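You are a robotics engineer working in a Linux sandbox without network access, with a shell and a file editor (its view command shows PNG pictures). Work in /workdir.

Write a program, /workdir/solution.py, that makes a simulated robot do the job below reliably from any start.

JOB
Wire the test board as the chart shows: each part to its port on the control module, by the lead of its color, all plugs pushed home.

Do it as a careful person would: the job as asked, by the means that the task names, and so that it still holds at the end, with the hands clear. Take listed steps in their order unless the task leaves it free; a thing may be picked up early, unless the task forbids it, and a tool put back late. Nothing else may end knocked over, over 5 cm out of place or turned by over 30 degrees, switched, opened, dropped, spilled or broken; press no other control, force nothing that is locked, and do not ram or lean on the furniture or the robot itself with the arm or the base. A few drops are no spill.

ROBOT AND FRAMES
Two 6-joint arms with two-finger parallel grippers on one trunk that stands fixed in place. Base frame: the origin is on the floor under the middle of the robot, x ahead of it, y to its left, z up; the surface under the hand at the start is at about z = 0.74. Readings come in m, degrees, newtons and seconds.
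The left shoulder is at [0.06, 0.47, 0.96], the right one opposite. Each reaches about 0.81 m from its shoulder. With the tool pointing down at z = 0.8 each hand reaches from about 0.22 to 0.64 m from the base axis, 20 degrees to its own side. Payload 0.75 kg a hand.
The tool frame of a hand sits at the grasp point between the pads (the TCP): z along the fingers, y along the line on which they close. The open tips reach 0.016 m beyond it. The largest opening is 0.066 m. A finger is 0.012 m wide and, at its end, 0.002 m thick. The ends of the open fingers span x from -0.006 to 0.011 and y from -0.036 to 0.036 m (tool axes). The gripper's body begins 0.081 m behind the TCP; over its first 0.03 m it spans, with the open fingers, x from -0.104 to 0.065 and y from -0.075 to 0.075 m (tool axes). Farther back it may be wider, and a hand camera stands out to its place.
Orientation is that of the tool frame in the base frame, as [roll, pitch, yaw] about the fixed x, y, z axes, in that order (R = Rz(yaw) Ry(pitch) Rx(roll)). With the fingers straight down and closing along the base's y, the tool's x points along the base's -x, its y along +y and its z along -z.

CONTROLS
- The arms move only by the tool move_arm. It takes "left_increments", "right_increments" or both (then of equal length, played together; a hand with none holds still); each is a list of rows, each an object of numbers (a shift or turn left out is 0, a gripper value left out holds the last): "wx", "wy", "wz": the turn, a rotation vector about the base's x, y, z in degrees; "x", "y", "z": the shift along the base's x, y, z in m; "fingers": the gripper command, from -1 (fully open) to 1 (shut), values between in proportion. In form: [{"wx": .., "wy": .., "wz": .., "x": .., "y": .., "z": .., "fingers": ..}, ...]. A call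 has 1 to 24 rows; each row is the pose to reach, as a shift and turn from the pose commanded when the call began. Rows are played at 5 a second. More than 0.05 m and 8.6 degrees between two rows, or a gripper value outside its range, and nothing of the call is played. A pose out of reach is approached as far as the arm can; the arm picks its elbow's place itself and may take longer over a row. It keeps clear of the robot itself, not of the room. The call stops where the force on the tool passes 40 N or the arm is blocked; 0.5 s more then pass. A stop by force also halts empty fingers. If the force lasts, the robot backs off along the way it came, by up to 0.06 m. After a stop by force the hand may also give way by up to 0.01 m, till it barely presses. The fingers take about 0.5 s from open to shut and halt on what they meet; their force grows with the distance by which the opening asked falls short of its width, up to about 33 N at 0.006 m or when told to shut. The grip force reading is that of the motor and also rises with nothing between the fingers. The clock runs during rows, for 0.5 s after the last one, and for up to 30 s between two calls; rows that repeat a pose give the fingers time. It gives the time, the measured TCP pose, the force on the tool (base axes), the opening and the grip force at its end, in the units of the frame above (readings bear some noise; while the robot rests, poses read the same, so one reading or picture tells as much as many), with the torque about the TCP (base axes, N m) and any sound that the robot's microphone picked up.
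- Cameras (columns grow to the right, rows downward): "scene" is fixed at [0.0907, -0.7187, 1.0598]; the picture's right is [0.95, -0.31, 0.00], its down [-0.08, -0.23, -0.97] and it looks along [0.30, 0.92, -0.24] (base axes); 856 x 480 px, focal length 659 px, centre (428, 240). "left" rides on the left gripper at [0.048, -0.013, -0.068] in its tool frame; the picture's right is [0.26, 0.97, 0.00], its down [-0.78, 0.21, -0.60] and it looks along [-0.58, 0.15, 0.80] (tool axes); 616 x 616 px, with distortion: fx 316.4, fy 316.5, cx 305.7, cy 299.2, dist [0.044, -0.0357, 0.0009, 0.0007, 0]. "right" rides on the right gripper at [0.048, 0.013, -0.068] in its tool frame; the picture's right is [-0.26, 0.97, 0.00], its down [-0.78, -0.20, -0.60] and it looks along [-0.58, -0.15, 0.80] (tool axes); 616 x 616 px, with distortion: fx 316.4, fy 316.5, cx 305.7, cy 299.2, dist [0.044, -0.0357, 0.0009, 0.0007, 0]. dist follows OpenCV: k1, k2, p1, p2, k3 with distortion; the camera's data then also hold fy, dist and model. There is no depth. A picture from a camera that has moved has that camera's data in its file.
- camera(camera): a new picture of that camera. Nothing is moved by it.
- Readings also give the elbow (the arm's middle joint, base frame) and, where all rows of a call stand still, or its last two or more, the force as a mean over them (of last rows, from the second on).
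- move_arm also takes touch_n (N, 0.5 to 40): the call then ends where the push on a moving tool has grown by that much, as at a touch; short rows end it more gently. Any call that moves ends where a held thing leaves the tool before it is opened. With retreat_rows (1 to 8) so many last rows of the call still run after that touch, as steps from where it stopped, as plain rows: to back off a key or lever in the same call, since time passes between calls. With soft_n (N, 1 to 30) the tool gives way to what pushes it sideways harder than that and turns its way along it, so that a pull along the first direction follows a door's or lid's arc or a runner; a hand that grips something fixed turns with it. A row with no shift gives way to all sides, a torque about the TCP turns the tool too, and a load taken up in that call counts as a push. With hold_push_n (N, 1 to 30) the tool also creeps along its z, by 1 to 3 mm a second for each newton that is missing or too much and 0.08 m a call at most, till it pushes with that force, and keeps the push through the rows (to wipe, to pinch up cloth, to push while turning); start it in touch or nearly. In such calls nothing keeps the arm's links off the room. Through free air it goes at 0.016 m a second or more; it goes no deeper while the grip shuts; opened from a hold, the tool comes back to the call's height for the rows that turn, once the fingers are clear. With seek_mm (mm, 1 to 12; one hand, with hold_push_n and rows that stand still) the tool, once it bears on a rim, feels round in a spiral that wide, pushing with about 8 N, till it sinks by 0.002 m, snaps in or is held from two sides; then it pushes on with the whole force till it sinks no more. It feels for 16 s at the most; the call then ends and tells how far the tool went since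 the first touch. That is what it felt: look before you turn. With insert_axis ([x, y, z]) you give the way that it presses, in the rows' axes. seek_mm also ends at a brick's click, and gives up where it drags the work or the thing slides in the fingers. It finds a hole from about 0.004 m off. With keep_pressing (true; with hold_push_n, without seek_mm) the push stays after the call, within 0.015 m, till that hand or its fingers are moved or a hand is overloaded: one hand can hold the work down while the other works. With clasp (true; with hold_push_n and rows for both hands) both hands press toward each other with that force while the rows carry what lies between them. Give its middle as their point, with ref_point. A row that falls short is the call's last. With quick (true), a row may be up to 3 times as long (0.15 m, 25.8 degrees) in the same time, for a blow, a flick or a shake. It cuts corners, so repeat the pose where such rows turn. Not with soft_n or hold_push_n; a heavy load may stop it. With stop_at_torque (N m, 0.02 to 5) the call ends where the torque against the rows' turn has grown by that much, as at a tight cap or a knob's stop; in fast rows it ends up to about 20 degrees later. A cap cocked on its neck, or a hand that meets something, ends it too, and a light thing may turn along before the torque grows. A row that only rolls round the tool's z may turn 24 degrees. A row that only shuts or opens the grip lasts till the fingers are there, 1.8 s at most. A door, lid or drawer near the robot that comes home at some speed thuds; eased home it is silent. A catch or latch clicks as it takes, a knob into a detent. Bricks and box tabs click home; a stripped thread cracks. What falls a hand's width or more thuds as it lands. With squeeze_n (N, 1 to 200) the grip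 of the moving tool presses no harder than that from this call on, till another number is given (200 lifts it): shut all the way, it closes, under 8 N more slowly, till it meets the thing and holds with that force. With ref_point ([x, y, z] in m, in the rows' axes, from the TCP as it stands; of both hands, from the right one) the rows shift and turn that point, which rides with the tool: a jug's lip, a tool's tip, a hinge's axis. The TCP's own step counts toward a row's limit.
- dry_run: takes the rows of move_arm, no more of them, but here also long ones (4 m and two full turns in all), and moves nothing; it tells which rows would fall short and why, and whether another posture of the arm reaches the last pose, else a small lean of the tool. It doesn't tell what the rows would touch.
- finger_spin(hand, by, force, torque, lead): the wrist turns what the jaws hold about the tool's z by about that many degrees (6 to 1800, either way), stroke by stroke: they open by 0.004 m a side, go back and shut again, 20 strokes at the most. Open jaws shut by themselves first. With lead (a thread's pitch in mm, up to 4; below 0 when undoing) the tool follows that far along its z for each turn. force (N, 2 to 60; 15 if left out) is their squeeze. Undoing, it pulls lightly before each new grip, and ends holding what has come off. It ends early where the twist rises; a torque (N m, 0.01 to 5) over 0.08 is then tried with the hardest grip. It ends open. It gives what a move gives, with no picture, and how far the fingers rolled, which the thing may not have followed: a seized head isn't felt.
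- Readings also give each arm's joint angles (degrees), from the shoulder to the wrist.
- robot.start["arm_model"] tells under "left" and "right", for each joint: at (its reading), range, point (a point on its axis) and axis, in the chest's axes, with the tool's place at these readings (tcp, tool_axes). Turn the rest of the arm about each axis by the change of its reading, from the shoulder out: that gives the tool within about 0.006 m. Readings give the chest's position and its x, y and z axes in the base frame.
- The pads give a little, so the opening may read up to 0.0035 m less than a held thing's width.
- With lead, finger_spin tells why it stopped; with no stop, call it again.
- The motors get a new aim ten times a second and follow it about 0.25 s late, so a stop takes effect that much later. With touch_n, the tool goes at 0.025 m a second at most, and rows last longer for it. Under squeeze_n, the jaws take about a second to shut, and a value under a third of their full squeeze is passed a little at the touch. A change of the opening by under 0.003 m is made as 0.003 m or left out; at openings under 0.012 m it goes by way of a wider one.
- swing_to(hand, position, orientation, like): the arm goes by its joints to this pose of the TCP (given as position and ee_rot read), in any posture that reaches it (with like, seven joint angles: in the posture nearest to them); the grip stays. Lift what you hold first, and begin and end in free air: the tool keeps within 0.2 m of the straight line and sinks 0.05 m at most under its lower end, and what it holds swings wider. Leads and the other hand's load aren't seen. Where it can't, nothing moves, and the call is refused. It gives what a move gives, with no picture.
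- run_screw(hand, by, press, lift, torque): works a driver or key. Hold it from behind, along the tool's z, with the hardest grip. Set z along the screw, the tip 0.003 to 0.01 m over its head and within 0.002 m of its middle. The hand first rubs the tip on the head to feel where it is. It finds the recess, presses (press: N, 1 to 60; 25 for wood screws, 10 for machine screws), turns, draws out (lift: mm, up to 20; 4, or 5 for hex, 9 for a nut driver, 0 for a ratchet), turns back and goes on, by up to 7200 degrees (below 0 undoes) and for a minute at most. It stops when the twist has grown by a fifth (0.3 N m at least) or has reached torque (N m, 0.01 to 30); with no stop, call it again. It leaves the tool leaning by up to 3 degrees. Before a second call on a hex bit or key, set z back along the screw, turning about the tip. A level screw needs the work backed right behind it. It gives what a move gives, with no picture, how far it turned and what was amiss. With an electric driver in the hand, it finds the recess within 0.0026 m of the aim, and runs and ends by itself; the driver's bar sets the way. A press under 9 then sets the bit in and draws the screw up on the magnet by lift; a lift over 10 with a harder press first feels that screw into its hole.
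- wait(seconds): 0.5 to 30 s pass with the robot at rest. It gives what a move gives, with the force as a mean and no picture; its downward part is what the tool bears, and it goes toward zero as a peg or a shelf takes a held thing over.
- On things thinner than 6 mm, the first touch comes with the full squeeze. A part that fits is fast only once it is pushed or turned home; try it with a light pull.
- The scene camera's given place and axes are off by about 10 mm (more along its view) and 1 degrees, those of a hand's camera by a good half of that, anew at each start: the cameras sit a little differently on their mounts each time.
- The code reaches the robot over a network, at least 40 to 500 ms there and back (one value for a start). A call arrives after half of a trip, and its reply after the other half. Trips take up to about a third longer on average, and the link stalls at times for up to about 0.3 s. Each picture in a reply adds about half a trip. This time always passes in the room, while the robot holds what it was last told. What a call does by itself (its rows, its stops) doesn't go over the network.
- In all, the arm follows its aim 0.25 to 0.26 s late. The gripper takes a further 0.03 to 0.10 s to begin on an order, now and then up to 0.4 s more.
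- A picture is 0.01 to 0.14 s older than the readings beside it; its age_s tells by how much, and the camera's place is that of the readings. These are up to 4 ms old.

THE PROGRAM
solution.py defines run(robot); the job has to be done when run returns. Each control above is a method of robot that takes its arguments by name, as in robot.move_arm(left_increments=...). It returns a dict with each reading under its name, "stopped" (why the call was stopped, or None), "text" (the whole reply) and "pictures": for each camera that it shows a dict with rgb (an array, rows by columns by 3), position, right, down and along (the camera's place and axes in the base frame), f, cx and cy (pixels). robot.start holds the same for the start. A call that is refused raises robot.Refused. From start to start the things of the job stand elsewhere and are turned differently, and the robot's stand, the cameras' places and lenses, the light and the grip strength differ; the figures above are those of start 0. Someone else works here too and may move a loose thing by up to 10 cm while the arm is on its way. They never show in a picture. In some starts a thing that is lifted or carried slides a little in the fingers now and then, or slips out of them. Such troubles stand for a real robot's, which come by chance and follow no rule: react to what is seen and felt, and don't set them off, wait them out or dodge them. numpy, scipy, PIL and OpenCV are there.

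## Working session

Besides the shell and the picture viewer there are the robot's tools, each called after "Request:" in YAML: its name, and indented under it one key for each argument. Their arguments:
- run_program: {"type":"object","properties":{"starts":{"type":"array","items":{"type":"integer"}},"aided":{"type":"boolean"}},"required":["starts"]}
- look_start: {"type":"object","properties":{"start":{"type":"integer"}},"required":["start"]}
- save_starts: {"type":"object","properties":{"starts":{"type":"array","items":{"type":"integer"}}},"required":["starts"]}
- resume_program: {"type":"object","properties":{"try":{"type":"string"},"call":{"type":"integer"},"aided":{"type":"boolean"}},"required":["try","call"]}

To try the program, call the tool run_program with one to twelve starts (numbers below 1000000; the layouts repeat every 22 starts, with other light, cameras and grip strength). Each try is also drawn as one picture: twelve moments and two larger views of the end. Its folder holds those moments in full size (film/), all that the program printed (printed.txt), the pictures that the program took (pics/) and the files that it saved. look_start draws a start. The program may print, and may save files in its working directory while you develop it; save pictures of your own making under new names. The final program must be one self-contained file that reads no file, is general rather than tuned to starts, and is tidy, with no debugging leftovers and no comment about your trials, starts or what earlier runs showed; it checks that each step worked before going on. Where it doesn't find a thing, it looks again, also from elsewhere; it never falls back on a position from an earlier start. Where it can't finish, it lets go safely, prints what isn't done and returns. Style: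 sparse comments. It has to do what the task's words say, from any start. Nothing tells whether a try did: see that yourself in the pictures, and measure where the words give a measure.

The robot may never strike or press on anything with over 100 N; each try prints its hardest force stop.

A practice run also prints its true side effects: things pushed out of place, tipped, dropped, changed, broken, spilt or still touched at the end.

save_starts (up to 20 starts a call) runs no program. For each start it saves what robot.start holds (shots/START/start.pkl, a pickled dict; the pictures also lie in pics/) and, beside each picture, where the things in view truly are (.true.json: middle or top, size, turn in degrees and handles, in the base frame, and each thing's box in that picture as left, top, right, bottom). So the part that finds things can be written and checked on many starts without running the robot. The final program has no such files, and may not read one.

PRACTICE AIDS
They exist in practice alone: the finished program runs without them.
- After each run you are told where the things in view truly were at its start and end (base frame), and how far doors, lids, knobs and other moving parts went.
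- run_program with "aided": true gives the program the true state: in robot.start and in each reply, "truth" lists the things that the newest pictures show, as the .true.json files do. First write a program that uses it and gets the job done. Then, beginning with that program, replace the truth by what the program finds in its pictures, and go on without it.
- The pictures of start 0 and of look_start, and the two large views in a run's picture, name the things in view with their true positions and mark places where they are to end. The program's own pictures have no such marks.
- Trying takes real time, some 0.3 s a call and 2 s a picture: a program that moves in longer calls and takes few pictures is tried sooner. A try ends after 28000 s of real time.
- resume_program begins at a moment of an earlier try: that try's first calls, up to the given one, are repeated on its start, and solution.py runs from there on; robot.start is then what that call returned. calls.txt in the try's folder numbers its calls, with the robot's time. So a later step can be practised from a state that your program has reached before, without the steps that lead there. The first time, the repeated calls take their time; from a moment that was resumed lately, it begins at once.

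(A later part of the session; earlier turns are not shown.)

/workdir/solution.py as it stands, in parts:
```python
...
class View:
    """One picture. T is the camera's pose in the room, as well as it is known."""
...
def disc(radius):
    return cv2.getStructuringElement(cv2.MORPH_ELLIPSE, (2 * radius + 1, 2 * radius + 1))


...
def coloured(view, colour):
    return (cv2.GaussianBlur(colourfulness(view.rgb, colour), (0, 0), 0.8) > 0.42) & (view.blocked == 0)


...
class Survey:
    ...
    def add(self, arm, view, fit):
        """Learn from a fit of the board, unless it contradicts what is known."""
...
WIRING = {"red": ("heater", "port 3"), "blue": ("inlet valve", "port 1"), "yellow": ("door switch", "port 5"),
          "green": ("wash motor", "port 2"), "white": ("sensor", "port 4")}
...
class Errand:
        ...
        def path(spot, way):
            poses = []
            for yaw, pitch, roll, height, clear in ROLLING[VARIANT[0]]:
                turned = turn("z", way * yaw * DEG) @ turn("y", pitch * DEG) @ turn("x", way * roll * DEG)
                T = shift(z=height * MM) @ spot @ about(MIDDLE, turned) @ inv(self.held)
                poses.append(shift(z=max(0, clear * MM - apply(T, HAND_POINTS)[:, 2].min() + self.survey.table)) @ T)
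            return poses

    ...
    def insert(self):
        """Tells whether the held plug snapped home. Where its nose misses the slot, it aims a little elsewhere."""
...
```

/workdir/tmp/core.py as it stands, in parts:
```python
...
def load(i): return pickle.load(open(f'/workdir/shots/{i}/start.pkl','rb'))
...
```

View /workdir/tmp/v.png

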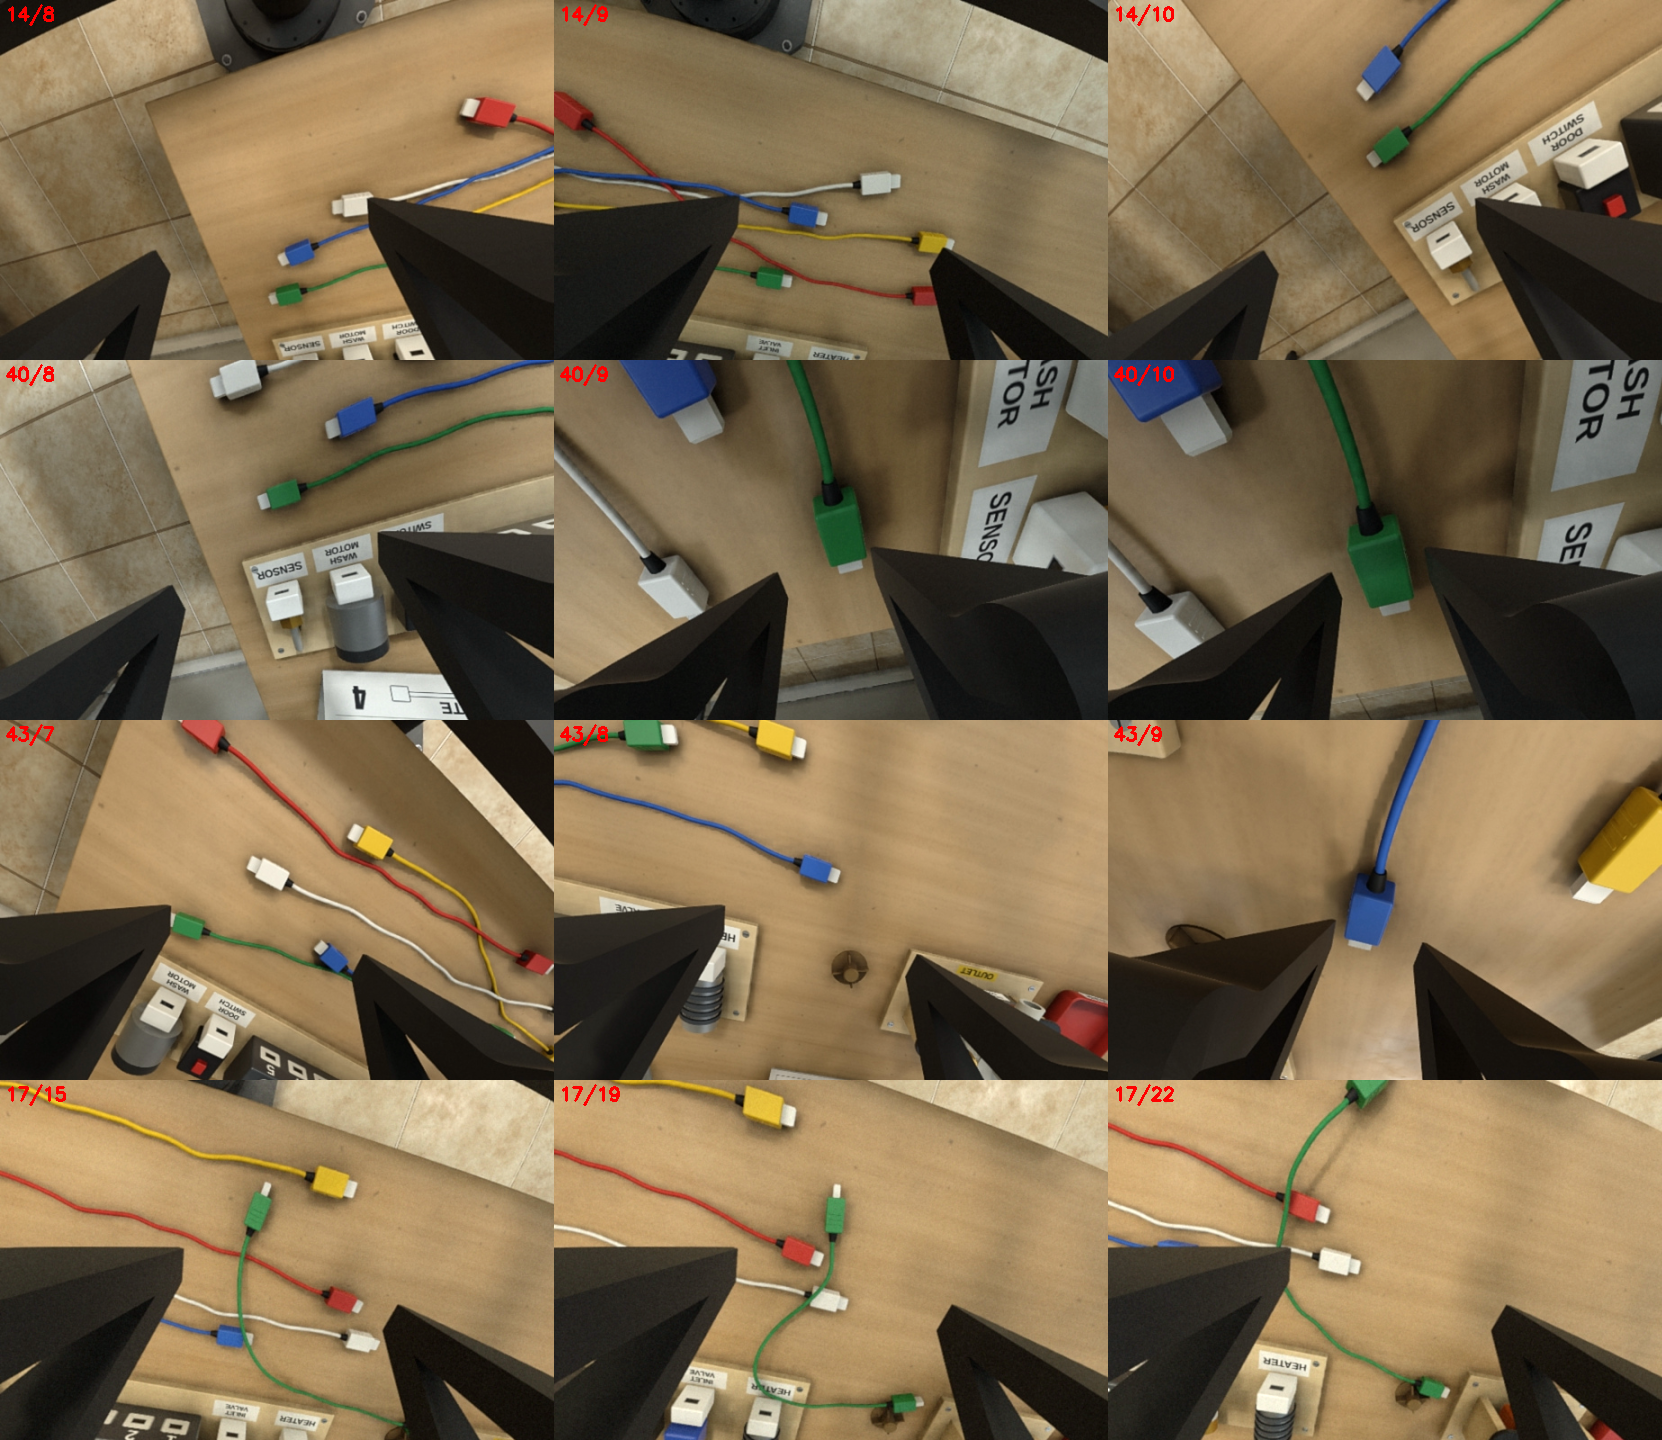

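```bash
cd /workdir; cat tmp/ds.py | head -50; cat > tmp/s1.py <<'E'
import sys,glob,pickle,collections
sys.path.insert(0,'/workdir/tmp'); sys.path.insert(0,'/workdir')
from solution import *
import solution as S
seen=set()
for d in sorted(glob.glob('/workdir/runs/01[67]_*')+glob.glob('/workdir/runs/020_*')):
    lay=int(d.split('start')[1])%22
    if lay in seen: continue
    seen.add(lay)
    L=pickle.load(open(d+'/log.pkl','rb')); T=collections.Counter()
    for n,k,e in L:
        if n!='camera': continue
        if 'refit' in e['ctx']['caller']: break
        p=dict(e['pic']); p['rgb']=cv2.imdecode(p['png'],1); c=e['ctx']
        if np.allclose(c['gains'],1): continue
        v=View(p,c['gains']); m={col:np.uint8(coloured(v,col)) for col in WIRING}
        for a in m:
            cl=cv2.morphologyEx(m[a],cv2.MORPH_CLOSE,disc(9))&(1-m[a])
            for b in m:
                if a!=b and 'white' not in (a,): T[b[0]+'>'+a[0]]+=int((cl&cv2.erode(m[b],disc(1))).sum())
    print(lay,{k:v for k,v in T.items() if v>3})
E
python3 tmp/s1.py
```

```text
exec(open('/workdir/tmp/core.py').read())
import re
U=np.array([57.3,57.3,57.3,1e3,1e3,1e3])
def note(*a): pass
class FakeArm: pass
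def pics(run):
    L=pickle.load(open(f'/workdir/runs/{run}/log.pkl','rb')); return [e for n,k,e in L if n=='camera']
def mkview(e,block=True):
    c=e['ctx']; p=dict(e['pic']); p['rgb']=cv2.imdecode(p['png'],1); v=View(p,c['gains'])
    read=inverse(c['side'],v.T@c['nominal']); i=6*(c['side']=='right')
    v.tool=forward(c['side'],read+c['state'][i:i+6]); v.T=v.tool@inv(c['mount']); v.mount=c['mount']
    v.board=flat(*c['state'][12:]); v.table=c['state'][14]-SOCKET_HEIGHT; v.seated=c['seated']
    if block:
        for body in finger_bodies(c['opening']): v.blocked|=v.hull(apply(c['mount'],body),4)
    return v
def events(run):
    """(pic index, line, colour, take line)"""
    out=[]; pic=None; take=None
    for l in open(f'/workdir/runs/{run}/trace.txt'):
        m=re.match(r'\s+\[call (\d+) pic (\d+)',l)
        if m: pic=int(m[2]); continue
        if l.startswith(' take'): take=l.strip()
        out.append((pic,l.strip(),take))
    return out
def parse(s):
    m=re.search(r'\((-?\d+) (-?\d+) (-?\d+) \| r(-?\d+) p(-?\d+) h(-?\d+)\)',s); a=np.array(m.groups(),float)
    return pose(Rotation.from_euler('xyz',a[3:],degrees=True).as_matrix(),a[:3]*MM)@pose(p=-MIDDLE)
def show(P):
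    m=apply(P,MIDDLE)*1e3; e=Rotation.from_matrix(P[:3,:3]).as_euler('xyz',degrees=True)
    return '(%.0f %.0f %.0f | r%.0f p%.0f h%.0f)'%(*m,*e)
def tile(view,fit,T=None,size=150,sc=2.4,text='',img=None):
    c=view.pixels(apply(fit.T if T is None else T,MIDDLE)); x0,y0=np.clip(c-size/2,0,616-size).astype(int)
    im=cv2.resize((u8(view) if img is None else img)[y0:y0+size,x0:x0+size],None,fx=sc,fy=sc,interpolation=cv2.INTER_CUBIC)
    if fit is not None:
        u=project_edges(view,fit.edges,fit.T)[0]
        for q,g in zip(u,fit.good): cv2.circle(im,tuple(np.round((q-[x0,y0]+.5)*sc-.5).astype(int)),1,(0,255,0) if g else (255,0,255),-1)
    cv2.putText(im,text,(3,16),0,.5,(255,255,255),1); return im
0 {'w>r': 15, 'g>b': 113, 'w>b': 41, 'w>g': 63}
13 {'b>r': 61, 'y>r': 9, 'g>b': 10, 'w>b': 93, 'r>y': 4, 'w>g': 42}
18 {'w>r': 4, 'w>b': 26, 'w>g': 61}
2 {'w>r': 46, 'g>b': 4, 'w>b': 22, 'w>g': 14}
5 {'w>r': 87, 'g>b': 101, 'w>b': 192, 'w>g': 13}
8 {'b>r': 17, 'w>r': 39, 'g>b': 14, 'w>b': 270, 'w>g': 41}
1 {'y>r': 5, 'g>b': 88, 'w>b': 31, 'r>y': 15, 'b>g': 6, 'w>g': 17}
10 {'w>r': 4, 'w>b': 24, 'w>y': 13, 'w>g': 46}
11 {'g>b': 62, 'w>b': 16, 'w>g': 4}
19 {'w>r': 62, 'w>b': 247, 'w>g': 51}
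21 {'b>r': 30, 'y>r': 21, 'w>r': 8, 'g>b': 121, 'w>b': 42, 'r>y': 6, 'w>y': 24, 'b>g': 17, 'w>g': 43}
3 {'g>b': 17, 'w>b': 120, 'w>g': 46}
4 {'g>b': 32, 'w>b': 35, 'w>g': 50}
6 {'b>r': 22, 'w>r': 66, 'g>b': 44, 'w>b': 146, 'w>g': 12}
7 {'w>r': 76, 'g>b': 37, 'w>b': 165, 'r>y': 58, 'w>y': 11, 'w>g': 47}
9 {'g>b': 45, 'w>b': 62, 'w>g': 34}
12 {'w>r': 14, 'g>b': 11, 'w>b': 16, 'w>g': 47}
14 {'b>r': 108, 'g>b': 73, 'w>b': 10, 'r>y': 14, 'w>g': 21}
15 {'g>b': 78, 'w>b': 80, 'w>g': 10}
16 {'w>r': 11, 'g>b': 95, 'w>b': 24, 'w>g': 39}
17 {'g>b': 47, 'w>b': 153, 'w>g': 31}
20 {'g>b': 32, 'w>b': 407, 'w>g': 67}
```

```bash
cd /workdir; ls; wc -l src/*; cat tmp/build.sh; cat tmp/hooks.py
```

```text
__pycache__
old
pics
runs
shots
solution.py
src
start0
tmp
  117 src/a_geom.py
  179 src/b_edges.py
  167 src/c_models.py
  281 src/d_plugs.py
  153 src/e_arm.py
   71 src/f_room.py
  178 src/g_plan.py
  153 src/h_bench.py
  444 src/i_errand.py
   79 src/j_job.py
 1822 total
#!/bin/bash
# usage: build.sh [extra.py]  (dev build)   |   build.sh final
cd /workdir
if [ "$1" = final ]; then cat src/[a-y]_*.py | grep -v '#D$' > solution.py; else cat src/[a-y]_*.py "$@" tmp/hooks.py > solution.py; fi
python3 -m py_compile solution.py

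# ---- development hooks
import pickle as _pk, traceback as _tb
np.set_printoptions(suppress=True,precision=1,linewidth=200,floatmode='maxprec')
LOG=[]; U=np.array([57.3,57.3,57.3,1e3,1e3,1e3]); _JOB=[]; _OUT=[]
def note(*a): _OUT.append(' '.join(map(str,a)))
def show(P):
    m=apply(P,MIDDLE)*1e3; e=Rotation.from_matrix(P[:3,:3]).as_euler('xyz',degrees=True)
    return '(%.0f %.0f %.0f | r%.0f p%.0f h%.0f)'%(*m,*e)
class Spy:
    def __init__(s,robot): s.r=robot; s.start=robot.start; s.Refused=robot.Refused; s.n=0; s.np=0
    def __getattr__(s,name):
        def call(**kw):
            r=getattr(s.r,name)(**kw); s.n+=1
            e={k:v for k,v in r.items() if k!='pictures'}
            if name=='camera':
                p=dict(r['pictures'][kw['camera']]); p['png']=cv2.imencode('.jpg',p.pop('rgb'),[1,97,cv2.IMWRITE_JPEG_SAMPLING_FACTOR,cv2.IMWRITE_JPEG_SAMPLING_FACTOR_444])[1]; e['pic']=p
                if _JOB and kw['camera']!='scene':
                    j=_JOB[0]; a=j.arms[kw['camera']]
                    e['ctx']=dict(state=j.survey.state.copy(),mount=a.mount,gains=a.gains,opening=a.opening,seated=dict(j.seated),nominal=a.nominal,side=a.side,caller=[f.name for f in _tb.extract_stack()[-6:-1]])
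                note(f'      [call {s.n} pic {s.np} {kw["camera"]}]'); s.np+=1
            else:
                extra=[l for l in r['text'].split('\n') if l.startswith(('heard','stopped')) or 'reach' in l or 'since' in l or 'left the' in l]
                if extra: note(f'      [call {s.n}]',' | '.join(x[:150] for x in extra))
            LOG.append((name,kw,e)); return r
        return call
_init=Bench.__init__
def _new(s,robot): _init(s,robot); _JOB[:]=[s]
Bench.__init__=_new
STATES={}
def checkpoint(b):
    import zlib
    STATES[len(LOG)]=zlib.compress(_pk.dumps(dict(state=b.survey.state.tolist(),cov=b.survey.cov.tolist(),seated=dict(b.seated),parked=set(b.parked),last_seen={c:[P.tolist() for P in v] for c,v in b.last_seen.items()},clutter={c:np.packbits(m).tobytes() for c,m in b.clutter.items()},arms={s:{k:np.array(getattr(a,k)).tolist() for k in ('mount','gains','nominal','slack','dead_band')} for s,a in b.arms.items()})))
    note('  checkpoint',len(LOG))
_run=run
def run(robot):
    spy=Spy(robot)
    try: _run(spy)
    except Exception: note(_tb.format_exc()); print(_tb.format_exc())
    finally:
        _pk.dump(LOG,open('log.pkl','wb')); _pk.dump(STATES,open('states.pkl','wb')); open('trace.txt','w').write('\n'.join(_OUT)+'\n')
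        print(' ; '.join(l for l in _OUT if l.startswith('FAILED'))[:600])
```

```bash
cd /workdir; cat src/i_errand* src/j_job*
```

```text
# ---------------------------------------------------------------- one plug on its way to its socket

PLUG_WIDTHS, SIDE_WIDTHS, CABLE_WIDTHS = (0.0158, 0.0177), (0.0135, 0.0158), (-0.001, 0.0075)
AROUND_PLUG, CLOSE_AROUND, LETTING_GO, CAGE = 0.030, 0.0245, 0.027, 0.0205
FINGER_PLACES = {(back, opening, lift): 0.6 * (back is not None) + 0.7 * (opening < AROUND_PLUG) + lift ** 2 / 14
                 for back in (None, 11.5, 21.5) for opening in (AROUND_PLUG, CLOSE_AROUND) for lift in (0, 4)}
CROWDED = 65
AIMS = ((0, 0.3), (0, 1.8), (0, -1.2), (1.5, 0.8), (-1.5, 0.8))
NOSE_TIP = np.array([NOSE[1, 0] * MM, 0, 0])
DOWN = np.array([0, 0, -1.0])
VARIANT = [0]
ROLLING = [((0, 0, 0, 40, 10), (0, 35, 0, 40, 10), (0, 70, 0, 40, 10), (62, 53, 68, 35, 10), (95, 20, 72, 25, 10), (100, 0, 60, 15, 10), (100, 0, 56, 3, 2)),
           ((0, 0, 0, 40, 10), (0, 35, 0, 80, 10), (0, 70, 0, 110, 10), (62, 53, 68, 90, 10), (88, 30, 82, 50, 10), (88, 32, 80, 20, 10), (88, 34, 80, 12, 2)),
           ((0, 0, 0, 40, 10), (0, 35, 0, 40, 10), (0, 70, 0, 40, 10), (62, 53, 68, 35, 10), (95, 20, 72, 25, 10), (135, 0, 72, 25, 10), (120, 0, 60, 15, 10), (120, 0, 56, 3, 2))]


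def on_side(plug):
    return abs(plug[2, 1]) > abs(plug[2, 2])


class Errand:
    """`held` is the plug's pose in the tool's frame, while it is in the fingers. `hint` is where to look for it."""

    def __init__(self, bench, colour, name):
        self.bench, self.survey, self.planner = bench, bench.survey, bench.planner
        self.colour, self.name = colour, name
        self.arm = self.held = self.hint = None
        self.failed_grasps, self.failed_places, self.pinched = [], [], []
        self.tugs = self.failures = 0
        self.askew = False

    @property
    def plug(self):
        return self.arm.tool @ self.held

    @property
    def pad(self):
        return apply(inv(self.held), PAD)

    @property
    def hands(self):
        return [arm for arm, _ in self.planner.ways_in(self.name)]

    # ------------------------------------------------------------ taking up

    def level(self, plug):
        """A lying plug's pose with its flattest side up, and without the slight leans that are only noise."""
        middle = apply(plug, MIDDLE)
        middle[2] = max(middle[2], self.survey.table + 0.004)
        pitch = np.clip(-np.arcsin(plug[2, 0]), -30 * DEG, 30 * DEG)
        roll = np.clip(wrap(4 * np.arctan2(plug[2, 1], plug[2, 2])) / 4, -15 * DEG, 15 * DEG)
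        return lying(middle, heading(plug), roll * (abs(roll) > 9 * DEG), pitch * (abs(pitch) > 5 * DEG))

    def refit(self, plug, radius):
        """A sighting of the plug near where it was seen; None if it isn't there."""
        view = self.arm.look()
        images = plug_images(view, self.colour)
        fit = plug_near(view, images, slopes(view, images), apply(plug, MIDDLE), self.survey.table,
                        heading(plug) + np.arange(-18, 19, 6) * DEG, radius)
        note("  refit", round(fit.share, 2), is_plug(fit), show(view.T @ fit.T), gap(view.T @ fit.T, plug)[3:] / MM)  #D
        masks = self.bench.leads_in(view, inv(view.T) @ self.survey.board)
        return Sighting(view, fit, masks, self.colour) if is_plug(fit) else None

    def finger_place(self, sightings, tilts):
        """The tilt, and where along the plug, how wide open and how high the fingers meet least else."""
        plug, choices = self.level(sightings[-1].plug), []
        for tilt, place in itertools.product(tilts, FINGER_PLACES):
            back, opening, lift = place
            X = needed_space(grasp(tilt, back, lift), opening)
            x, y, z = apply(inv(self.survey.board) @ plug, X).T / MM
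            on_plate = (x > PLATE_FRONT) & (PLATE_ENDS[0] < y) & (y < PLATE_ENDS[1]) & (z < PLATE_TOP)
            crowd = crowding(sightings, plug, X) + 3 * int(on_plate.sum())
            if self.planner.ease(self.arm, self.arm.tool, plug @ grasp(tilt, back, lift)) < -2:
                crowd = np.inf
            cost = np.sqrt(crowd) + FINGER_PLACES[place] + 2.5 * self.failed_places.count(place) - 0.5 * tilts[tilt]
            choices.append((cost, crowd, tilt, place))
        note("  place", min(choices, key=lambda choice: choice[0])[1:], max(choices, key=lambda choice: (choice[3] == (None, AROUND_PLUG, 0), tilts[choice[2]]))[1:3])  #D
        return min(choices, key=lambda choice: choice[0])[1:]

    def take_up(self, sighting, tilts):
        """Grip a plug with one of these tilts. Tells whether it did, which it doesn't among other leads."""
        arm = self.arm
        self.bench.use(arm)
        arm.travel(backed(self.level(sighting.plug) @ grasp(max(tilts, key=tilts.get)), 0.05), 0.85, AROUND_PLUG)
        near = self.refit(sighting.plug, 0.012)
        if near is None:
            raise Failed("the plug was not where it had been seen")
        crowd, tilt, place = self.finger_place([sighting, near], tilts)
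        if crowd > CROWDED * (1 + self.tugs / 2) / (1 + 2 * self.failures):
            return False
        back, opening, lift = place
        grip = grasp(tilt, back, max(lift, 4 * on_side(near.plug)))
        arm.slide(backed(self.level(near.plug) @ grip, 0.02), 0.012, opening=opening if opening < AROUND_PLUG else None)
        plug = self.level((self.refit(near.plug, 0.005) or near).plug)
        too_low = apply(plug, corners(BODY) * MM)[:, 2].min() + MM - apply(plug @ grip, FINGER_TIPS)[:, 2].min()
        self.failed_places.append(place)
        self.shut_at(shift(z=max(0, too_low)) @ plug @ grip, (SIDE_WIDTHS[0], PLUG_WIDTHS[1]))
        self.failed_places.pop()
        self.held = inv(grip)
        return True

    def shut_at(self, target, widths):
        if self.arm.reach(target)[2] > 0.007:
            raise Failed("the fingers did not get down")
        self.arm.grip(0)
        note("  grip", self.arm.opening)  #D
        if not widths[0] < self.arm.opening < widths[1]:
            raise Failed("the fingers did not close on the right thing")

    def check_grip(self):
        if self.arm.opening < SIDE_WIDTHS[0]:
            self.held = None
            raise Failed("the plug slipped out")

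    def look_at_held(self):
        view = self.arm.look()
        fit = held_plug(view, self.colour, self.arm.mount @ self.held, self.pad)
        note("  in hand", round(fit.share, 2), [fit.share_of(k) for k in range(2)], untwist(inv(self.held) @ inv(self.arm.mount) @ fit.T) * U)  #D
        self.askew = fit.share < 0.65 and self.arm.opening > 0.0173
        if fit.share > 0.45:
            self.held = inv(self.arm.mount) @ fit.T
        return view

    def draped(self, view):
        """Whether another lead hangs over the plug in the fingers."""
        T = self.arm.mount @ self.held
        body, whole = (view.hull(apply(T, box * MM)) for box in (corners(BODY), np.r_[corners(BODY), corners(NOSE)]))
        body &= 1 - view.hull(apply(T, corners(NOSE) * MM), 4)
        covered = [np.sum(coloured(view, colour) & (cv2.erode(body if colour == "white" else whole, disc(4)) > 0))
                   for colour in WIRING if colour != self.colour]
        note("  draped", int(max(covered)))  #D
        return max(covered) > 200

    def lift(self):
        """Lift the plug, and draw it out from under a lead that comes up with it."""
        for _ in range(3):
            self.arm.slide(shift(z=0.04) @ self.arm.tool, 0.015)
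            self.check_grip()
            if not self.draped(self.look_at_held()):
                return
            drawn = pose(p=-0.045 * self.plug[:3, 0] * [1, 1, 0] + 0.035 * DOWN) @ self.arm.tool
            if self.planner.ease(self.arm, drawn) < 0:
                return
            self.arm.slide(drawn, 0.012)

    # ------------------------------------------------------------ drawing a plug into the open by its cable

    def tug(self, sighting):
        table, anchor = self.survey.table, self.bench.anchor(self.colour)
        cable = [row for row in sighting.cable(table) if anchor is None or norm(row[1:3] - anchor[:2]) > 0.07]
        untried = [row for row in cable if all(norm(row[1:3] - place) > 0.02 for place in self.pinched[-3:])]
        plan = self.planner.tug(sighting.plug, untried or cable, anchor, self.bench.room(self.colour))
        self.tugs += 1
        if plan is None:
            raise Failed("the cable can't be reached")
        self.arm, grip, opening, angle, pull = plan
        note(" tug", self.colour, show(sighting.plug), self.arm.side, (apply(grip, FINGER_END) / MM).round(), "yaw", round(heading(grip @ tilted(0)) / DEG), "tilt", round(np.arccos(-grip[2, 2]) / DEG), "opening", round(opening, 3), pull / MM)  #D
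        self.pinched.append(apply(grip, FINGER_END)[:2])
        self.bench.use(self.arm)
        self.arm.travel(backed(grip, 0.04), 0.85, opening)
        view = self.arm.look()
        plan = cv2.GaussianBlur(Map.of(view, np.float32(coloured(view, self.colour)), table + 0.003), (0, 0), 1.5)
        along, across = np.array([np.cos(angle), np.sin(angle), 0]), np.array([-np.sin(angle), np.cos(angle), 0])
        offsets = np.arange(-14, 15) * MM
        score = sum(plan[tuple(Map.cell(apply(grip, FINGER_END) + s * MM * along + np.outer(offsets, across)).T)]
                    for s in range(-8, 9, 4))
        note("  cable", round(score.max(), 1), offsets[score.argmax()] / MM)  #D
        if score.max() < 1.5:
            raise Failed("the cable was not where it had been seen")
        grip = pose(p=offsets[score.argmax()] * across) @ grip
        self.arm.slide(backed(grip, 0.02), 0.01)
        self.shut_at(grip, CABLE_WIDTHS)
        arc = ((0.05, 0.01), (0.3, 0.028), (0.9, 0.028), (1, 0.006))
        self.arm.glide([pose(p=s * pull - height * DOWN) @ grip for s, height in arc], 0.012, touch_n=25)
        note("  pulled", self.arm.opening)  #D
        self.hint = (sighting.middle + pull)[:2]
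        self.let_go()

    # ------------------------------------------------------------ laying down

    def carry(self, plug):
        stopped = self.arm.travel(plug @ inv(self.held), self.survey.table + 0.085, step=0.022)
        self.hint = self.arm.tool[:2, 3]
        self.check_grip()
        if stopped:
            raise Failed("the lead or the hand caught on something")

    def spot(self, turns, worth=lambda spot: 0, plug=None):
        def total(spot):
            T = spot @ inv(self.held)
            winds_up = abs(inverse(self.arm.side, T)[5] - self.arm.joints[5]) > 240 * DEG
            return 3 * min(self.planner.ease_above(self.arm, T) - 3, 0) - 60 * winds_up + worth(spot)

        plug = self.plug if plug is None else plug
        spot = self.planner.spot(plug, self.bench.anchor(self.colour), self.bench.room(self.colour), turns, total)
        if spot is None:
            raise Failed("there was no place to lay the plug down")
        note("  spot", show(spot), round(total(spot), 1))  #D
        return spot

    def let_go(self, opening=LETTING_GO):
        self.arm.relax()
        self.arm.grip(max(opening, self.arm.opening))
        self.arm.slide(backed(self.arm.tool, 0.05), 0.02)
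        self.held = None

    def lay_down(self, spot):
        self.carry(shift(z=0.012) @ spot)
        self.arm.reach(spot @ inv(self.held))
        self.let_go()

    def roll_over(self, bend):
        """A plug that lies on its side springs back from a mere twist, but stays flat once its cable is bent flatwise."""
        def path(spot, way):
            poses = []
            for yaw, pitch, roll, height, clear in ROLLING[VARIANT[0]]:
                turned = turn("z", way * yaw * DEG) @ turn("y", pitch * DEG) @ turn("x", way * roll * DEG)
                T = shift(z=height * MM) @ spot @ about(MIDDLE, turned) @ inv(self.held)
                poses.append(shift(z=max(0, clear * MM - apply(T, HAND_POINTS)[:, 2].min() + self.survey.table)) @ T)
            return poses

        def worth(spot, way):
            poses = path(spot, way)
            from_sockets = -max(apply(inv(self.survey.board) @ T, HAND_POINTS)[:, 0].max() for T in poses[-2:]) / MM - 40
            ease = min(self.planner.ease(self.arm, *poses), from_sockets / 3)
            return 3 * min(ease - 1, 0) + 3 * (np.cos(heading(spot) + way * np.pi / 2) - 1)

        straight = self.plug @ about(MIDDLE, turn("z", -bend))
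        spot = self.spot((-30, 0, 30), lambda spot: max(worth(spot, 1), worth(spot, -1)), straight)
        way = max((1, -1), key=lambda way: worth(spot, way))
        poses = path(spot, way)
        note("  roll", VARIANT[0], way, "bend", round(bend / DEG), round(worth(spot, way), 1), "anchored", self.bench.anchor(self.colour) is not None)  #D
        self.carry(poses[0] @ self.held)
        if not self.arm.glide(poses[1:-1], 0.02):
            self.arm.reach(poses[-1])
        self.let_go(0.022)

    def hand_over(self):
        """Lay the plug where the hand that serves its socket gets at it."""
        ways = self.planner.ways_in(self.name)
        taker = max(ways, key=ways.get)[0]
        tilts = sorted(tilt for each, tilt in ways if each is taker)

        def ease(spot, tilt):
            return min(0, min(self.planner.ease_above(taker, spot @ about(MIDDLE, turn("z", a * DEG)) @ grasp(tilt))
                              for a in (-25, 25)) - 6)

        def worth(spot):
            return 2 * max(ease(spot, 0), ease(spot, 20)) + max(-5, ease(spot, tilts[0]))

        self.lay_down(self.spot((-20, 0, 20), worth))

    def regrip(self):
        """Set the plug down between barely open fingers, and grip it as its socket needs."""
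        ways = self.planner.ways_in(self.name)
        grip = grasp(max((way for way in ways if way[0] is self.arm), key=ways.get)[1])
        halfway = moved(grip, gap(inv(self.held), grip) / 2)
        spot = self.spot(-heading(self.plug) / DEG * np.array([0, 0.25, 0.5, 0.75, 1]), lambda spot: 3 * min(
            self.planner.ease_above(self.arm, spot @ inv(self.held), spot @ halfway, spot @ grip) - 3, 0))
        note("  retilt", round(np.arctan2(self.held[2, 0], -self.held[2, 2]) / DEG), round(np.arccos(-grip[2, 2]) / DEG))  #D
        self.carry(shift(z=0.012) @ spot)
        self.arm.reach(spot @ inv(self.held))
        self.arm.grip(CAGE)
        self.held = None
        self.arm.slide(shift(z=0.002) @ spot @ grip, 0.004)
        seen = self.refit(spot, 0.012)
        plugs = [self.level(seen.plug), lying(seen.middle, heading(spot)), spot] if seen else [spot]
        self.shut_at(max(plugs, key=lambda plug: min(self.planner.ease(self.arm, plug @ grip), 0)) @ grip, PLUG_WIDTHS)
        self.held = inv(grip)
        self.lift()

    # ------------------------------------------------------------ plugging in

    def ready(self):
        """Whether the plug is held by its middle, and at a tilt with which the arm reaches its socket."""
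        x, _, z = self.pad / MM
        ease = self.planner.ease(self.arm, self.survey.socket(self.name) @ inv(self.held))
        note("  pad", self.pad / MM, "ease", round(ease, 1))  #D
        return -24.5 < x < -8 and -5 < z < 6 and ease > min(1.0, max(self.planner.ways_in(self.name).values()) - 1.3)

    def at_socket(self, socket, depth, y=0.0, z=0.0):
        """The plug with its nose so many millimetres into the socket and off its middle."""
        skew = self.planner.skew(self.arm, socket, self.held)
        return socket @ shift(depth * MM, y * MM, z * MM) @ skew @ pose(p=-NOSE_TIP)

    def locate(self, socket):
        """The plug in the fingers and its socket, both from one picture."""
        view = self.look_at_held()
        outline = np.r_[corners(BODY), corners(NOSE), corners([[-50, -4, -4], [-28, 4, 4]])] * MM
        view.blocked |= view.hull(apply(self.arm.mount @ self.held, outline), 3)
        fit = self.bench.fit_board(self.arm, view)
        if fit and socket is None:
            self.survey.add(self.arm, view, fit)
        if fit and (socket is None or fit.count > 100 or fit.share_of(list(SOCKETS).index(self.name))[0] >= 10):
            socket = view.T @ fit.T @ shift(y=SOCKETS[self.name] * MM)
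        elif socket is None:
            socket = self.survey.socket(self.name)
        note("  board", fit and (fit.count, round(fit.share, 2), fit.share_of(list(SOCKETS).index(self.name))), "plug", untwist(inv(socket) @ self.plug) * U)  #D
        return socket

    def depth(self, socket):
        return apply(inv(socket) @ self.plug, NOSE_TIP)[0] / MM

    def press(self, socket, places, forces):
        stopped = self.arm.press([self.at_socket(socket, *place) @ inv(self.held) for place in places],
                                 np.outer(np.broadcast_to(forces, len(places)), socket[:3, 0]))
        note("   press", np.max(forces), apply(inv(socket) @ self.plug, NOSE_TIP) / MM, untwist(inv(socket) @ self.plug)[:3] / DEG, self.arm.reply[self.arm.side + "_ft_force"], round(self.arm.read[1] / DEG, 1))  #D
        return stopped

    def stir(self, socket, depth, radius, force, steps=12):
        """Push along the socket while the nose goes round a small circle."""
        angles = np.linspace(0, 2 * np.pi, steps + 1)
        places = [(depth, radius * np.cos(a), radius * np.sin(a)) for a in angles] + [(depth,)]
        return self.press(socket, places, np.minimum(force, 6 + 4 * np.arange(len(places))))

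    def enter(self, socket):
        """Feel the nose into the slot."""
        self.press(socket, [(-2,), (-1,), (0,), (1,), (2,), (2,), (2,)], [0, 0, 0, 0, 1, 3, 5])
        for radius in (1.3, 2.6):
            if self.depth(socket) < 4:
                self.stir(socket, 2.5, radius, 6)
            if self.depth(socket) > 1.8:
                self.stir(socket, self.depth(socket) + 2.5, 0.8, 11, 6)
            if self.arm.snapped or self.depth(socket) > 4.8:
                return True
        return False

    def push_home(self, socket):
        """Push harder and harder until the plug snaps in, and then on to the bottom."""
        for force in (16, 22, 26, 28, 31):
            if not self.arm.snapped:
                self.stir(socket, min(10.5, self.depth(socket) + 3), 0.6, force, 6)
        if self.arm.snapped:
            self.stir(socket, 10.5, 0.3, 18, 5)
        return self.arm.snapped

    def insert(self):
        """Tells whether the held plug snapped home. Where its nose misses the slot, it aims a little elsewhere."""
        self.carry(self.at_socket(self.survey.socket(self.name), -26))
        socket = None
        for depth in (-17, -10):
            socket = self.locate(socket)
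            if not self.ready():
                return False
            self.arm.slide(self.at_socket(socket, depth) @ inv(self.held), 0.004)
        for y, z in AIMS:
            socket = self.locate(socket)
            aim = socket @ shift(0, y * MM, z * MM)
            self.arm.slide(self.at_socket(aim, -4) @ inv(self.held), 0.004)
            self.arm.snapped = False
            entered = self.enter(aim)
            if entered and self.push_home(aim):
                return True
            self.arm.relax()
            self.arm.slide(pose(p=-(self.depth(aim) + 12) * MM * aim[:3, 0]) @ self.arm.tool, 0.005)
            self.check_grip()
            if entered:
                self.look_at_held()
                raise Failed("the plug did not go home")
        self.look_at_held()
        return False

    def inspect(self):
        """Look at a plug that was put in, and push it again unless it is seen to be home. Tells whether it was."""
        ways = self.planner.ways_in(self.name)
        self.arm, tilt = max(ways, key=ways.get)
        self.bench.use(self.arm)
        self.arm.travel(backed(self.survey.socket(self.name) @ grasp(tilt), 0.05), HIGH, AROUND_PLUG)
        view, board = self.bench.see(self.arm)
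        out = self.bench.stands_out(view, board, self.name)
        if out is not None and out < (1.3 if any(arm.popped for arm in self.survey.arms) else 2.6):
            return True
        socket = view.T @ board @ shift(y=SOCKETS[self.name] * MM)
        plug = socket @ shift(-(out or 0) * MM)
        self.arm.slide(backed(plug @ grasp(tilt), 0.022), 0.01)
        self.arm.snapped = False
        try:
            self.shut_at(plug @ grasp(tilt), (SIDE_WIDTHS[0], 0.025))
            self.held = inv(self.arm.tool) @ plug
            self.push_home(socket)
        except Failed as why:
            note("FAILED", self.colour, self.name, "inspection", why)  #D
            if self.arm.opening < SIDE_WIDTHS[0]:
                del self.bench.seated[self.name]
        self.let_go()
        return False

    # ------------------------------------------------------------ the steps in their order

    def choose(self, plug):
        """The best arm for a plug and the worth of its good tilts, shunning those that have failed."""
        options = {(arm, tilt): worth - sum(12 * np.exp(-abs(tilt - failed) / 15)
                                            for other, failed in self.failed_grasps if other is arm)
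                   for (arm, tilt), worth in self.planner.grasps(self.level(plug), self.name, on_side(plug)).items()}
        if not options:
            return None, {}
        best = max(options, key=options.get)
        return best[0], {tilt: worth for (arm, tilt), worth in options.items() if arm is best[0] and worth > options[best] - 4}

    def bring(self, sighting):
        """Take the held plug into its socket, or to where it can be taken up better. Tells whether it is home."""
        if self.arm.opening < PLUG_WIDTHS[0]:
            self.roll_over(sighting.bend(self.survey.table))
            return False
        self.lift()
        for _ in range(3 if self.arm in self.hands else 0):
            if not self.ready():
                self.regrip()
            if self.askew:
                break
            if self.ready() and self.insert():
                self.let_go()
                return True
        self.hand_over()
        return False

    def recover(self):
        """Let go of what is in the fingers, on the table."""
        if self.held is not None:
            try:
                self.lay_down(shift(z=0.006) @ self.spot((0,)))
            except Failed:
                self.let_go()
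        elif self.arm is not None:
            self.let_go()

    def step(self, sighting):
        """One go at a loose plug. Tells whether it is home."""
        self.hint = sighting.middle[:2]
        self.arm, tilts = self.choose(sighting.plug)
        note(" take", self.colour, show(sighting.plug), self.arm and self.arm.side, tilts and max(tilts, key=tilts.get), "for", self.name)  #D
        try:
            if tilts and self.failures < 2 and self.take_up(sighting, tilts):
                return self.bring(sighting)
            self.failures, tilts = 0, {}
            self.tug(sighting)
        except Failed as why:
            note("FAILED", self.colour, self.name, why)  #D
            if tilts:
                self.failures += 1
                self.failed_grasps.append((self.arm, max(tilts, key=tilts.get)))
            self.recover()
        return False

# ---------------------------------------------------------------- the job

def expected_place(bench, colour, name):
    """Where the loose plug for a socket was last seen, drawn after the lead's other end if that is home."""
    side = np.sign(2 * SOCKETS[name] - sum(map(SOCKETS.get, WIRING[colour])))
    place = max(bench.last_seen[colour], key=lambda place: side * place[1], default=None)
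    anchor = bench.anchor(colour)
    if place is None or anchor is None:
        return place
    return anchor[:2] + (place - anchor[:2]) * min(1, 0.345 / norm(place - anchor[:2]))


def find_end(bench, errand):
    """A sighting of the loose plug for a socket, well in view: of two, the one on the socket's side."""
    colour = errand.colour
    side = np.sign(SOCKETS[errand.name] - SOCKETS[WIRING[colour][1]])
    found = bench.scan({colour: 1}, errand.hint, errand.hands)[colour]
    if len(found) == 1 and side * np.sin(heading(found[0].plug)) < 0 and errand.arm is None and bench.anchor(colour) is None:
        found = bench.scan({colour: 2}, errand.hint, errand.hands)[colour] or found
    if not found:
        return None
    if errand.arm is None:
        best = max(found, key=lambda sighting: side * sighting.middle[1])
    else:
        best = min(found, key=lambda sighting: norm(sighting.middle[:2] - errand.hint))
    if best.shows(apply(best.plug, corners([[-75, -28, 0], [15, 28, 0]]) * MM))[1].any():
        again = bench.look_at(best.middle[:2], [colour], errand.hands).get(colour, [])
        best = next((sighting for sighting in again if norm(sighting.middle - best.middle) < 0.03), best)
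    return best


def wire(bench, errands):
    """Plug in a lead, at its part first, so that it is pulled and not pushed over the table."""
    for errand in errands:
        if errand.hint is None:
            errand.hint = expected_place(bench, errand.colour, errand.name)
        for _ in range(10):
            if errand.name in bench.seated:
                break
            checkpoint(bench)  #D
            sighting = find_end(bench, errand)
            if sighting is None:
                return
            if errand.step(sighting):
                bench.seated[errand.name] = errand.colour
                note("SEATED", errand.colour, errand.name, round(errand.arm.reply["t"]))  #D


def work(bench):
    """Wire the leads, the one nearest to the board first, until a round of inspection finds all plugs home."""
    order = sorted(WIRING, key=lambda colour: -np.mean([place[0] for place in bench.last_seen[colour]] or [0]))
    errands = {name: Errand(bench, colour, name) for colour in order for name in WIRING[colour]}
    doubts = dict.fromkeys(SOCKETS, 0)
    for _ in range(5):
        for colour in order:
            wire(bench, [errands[name] for name in WIRING[colour]])
        checkpoint(bench)  #D
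        doubted = [name for name in SOCKETS if name in bench.seated and doubts[name] < 2 and not errands[name].inspect()]
        note("DOUBTED", doubted)  #D
        for name in doubted:
            doubts[name] = doubts[name] + 1 if name in bench.seated else 0
        if not doubted and len(bench.seated) == len(SOCKETS):
            return


def run(robot):
    bench = Bench(robot)
    try:
        bench.calibrate()
        bench.last_seen = {colour: [sighting.middle[:2] for sighting in found]
                           for colour, found in bench.scan(dict.fromkeys(WIRING, 2)).items()}
        work(bench)
    except (Failed, robot.Refused) as why:
        print("Stopped:", why)
    for arm in bench.arms.values():
        bench.park(arm)
    missing = [f"{colour} to {name}" for colour, names in WIRING.items() for name in names if name not in bench.seated]
    print("Not done: " + ", ".join(missing) if missing else "All ten plugs are home.")
```

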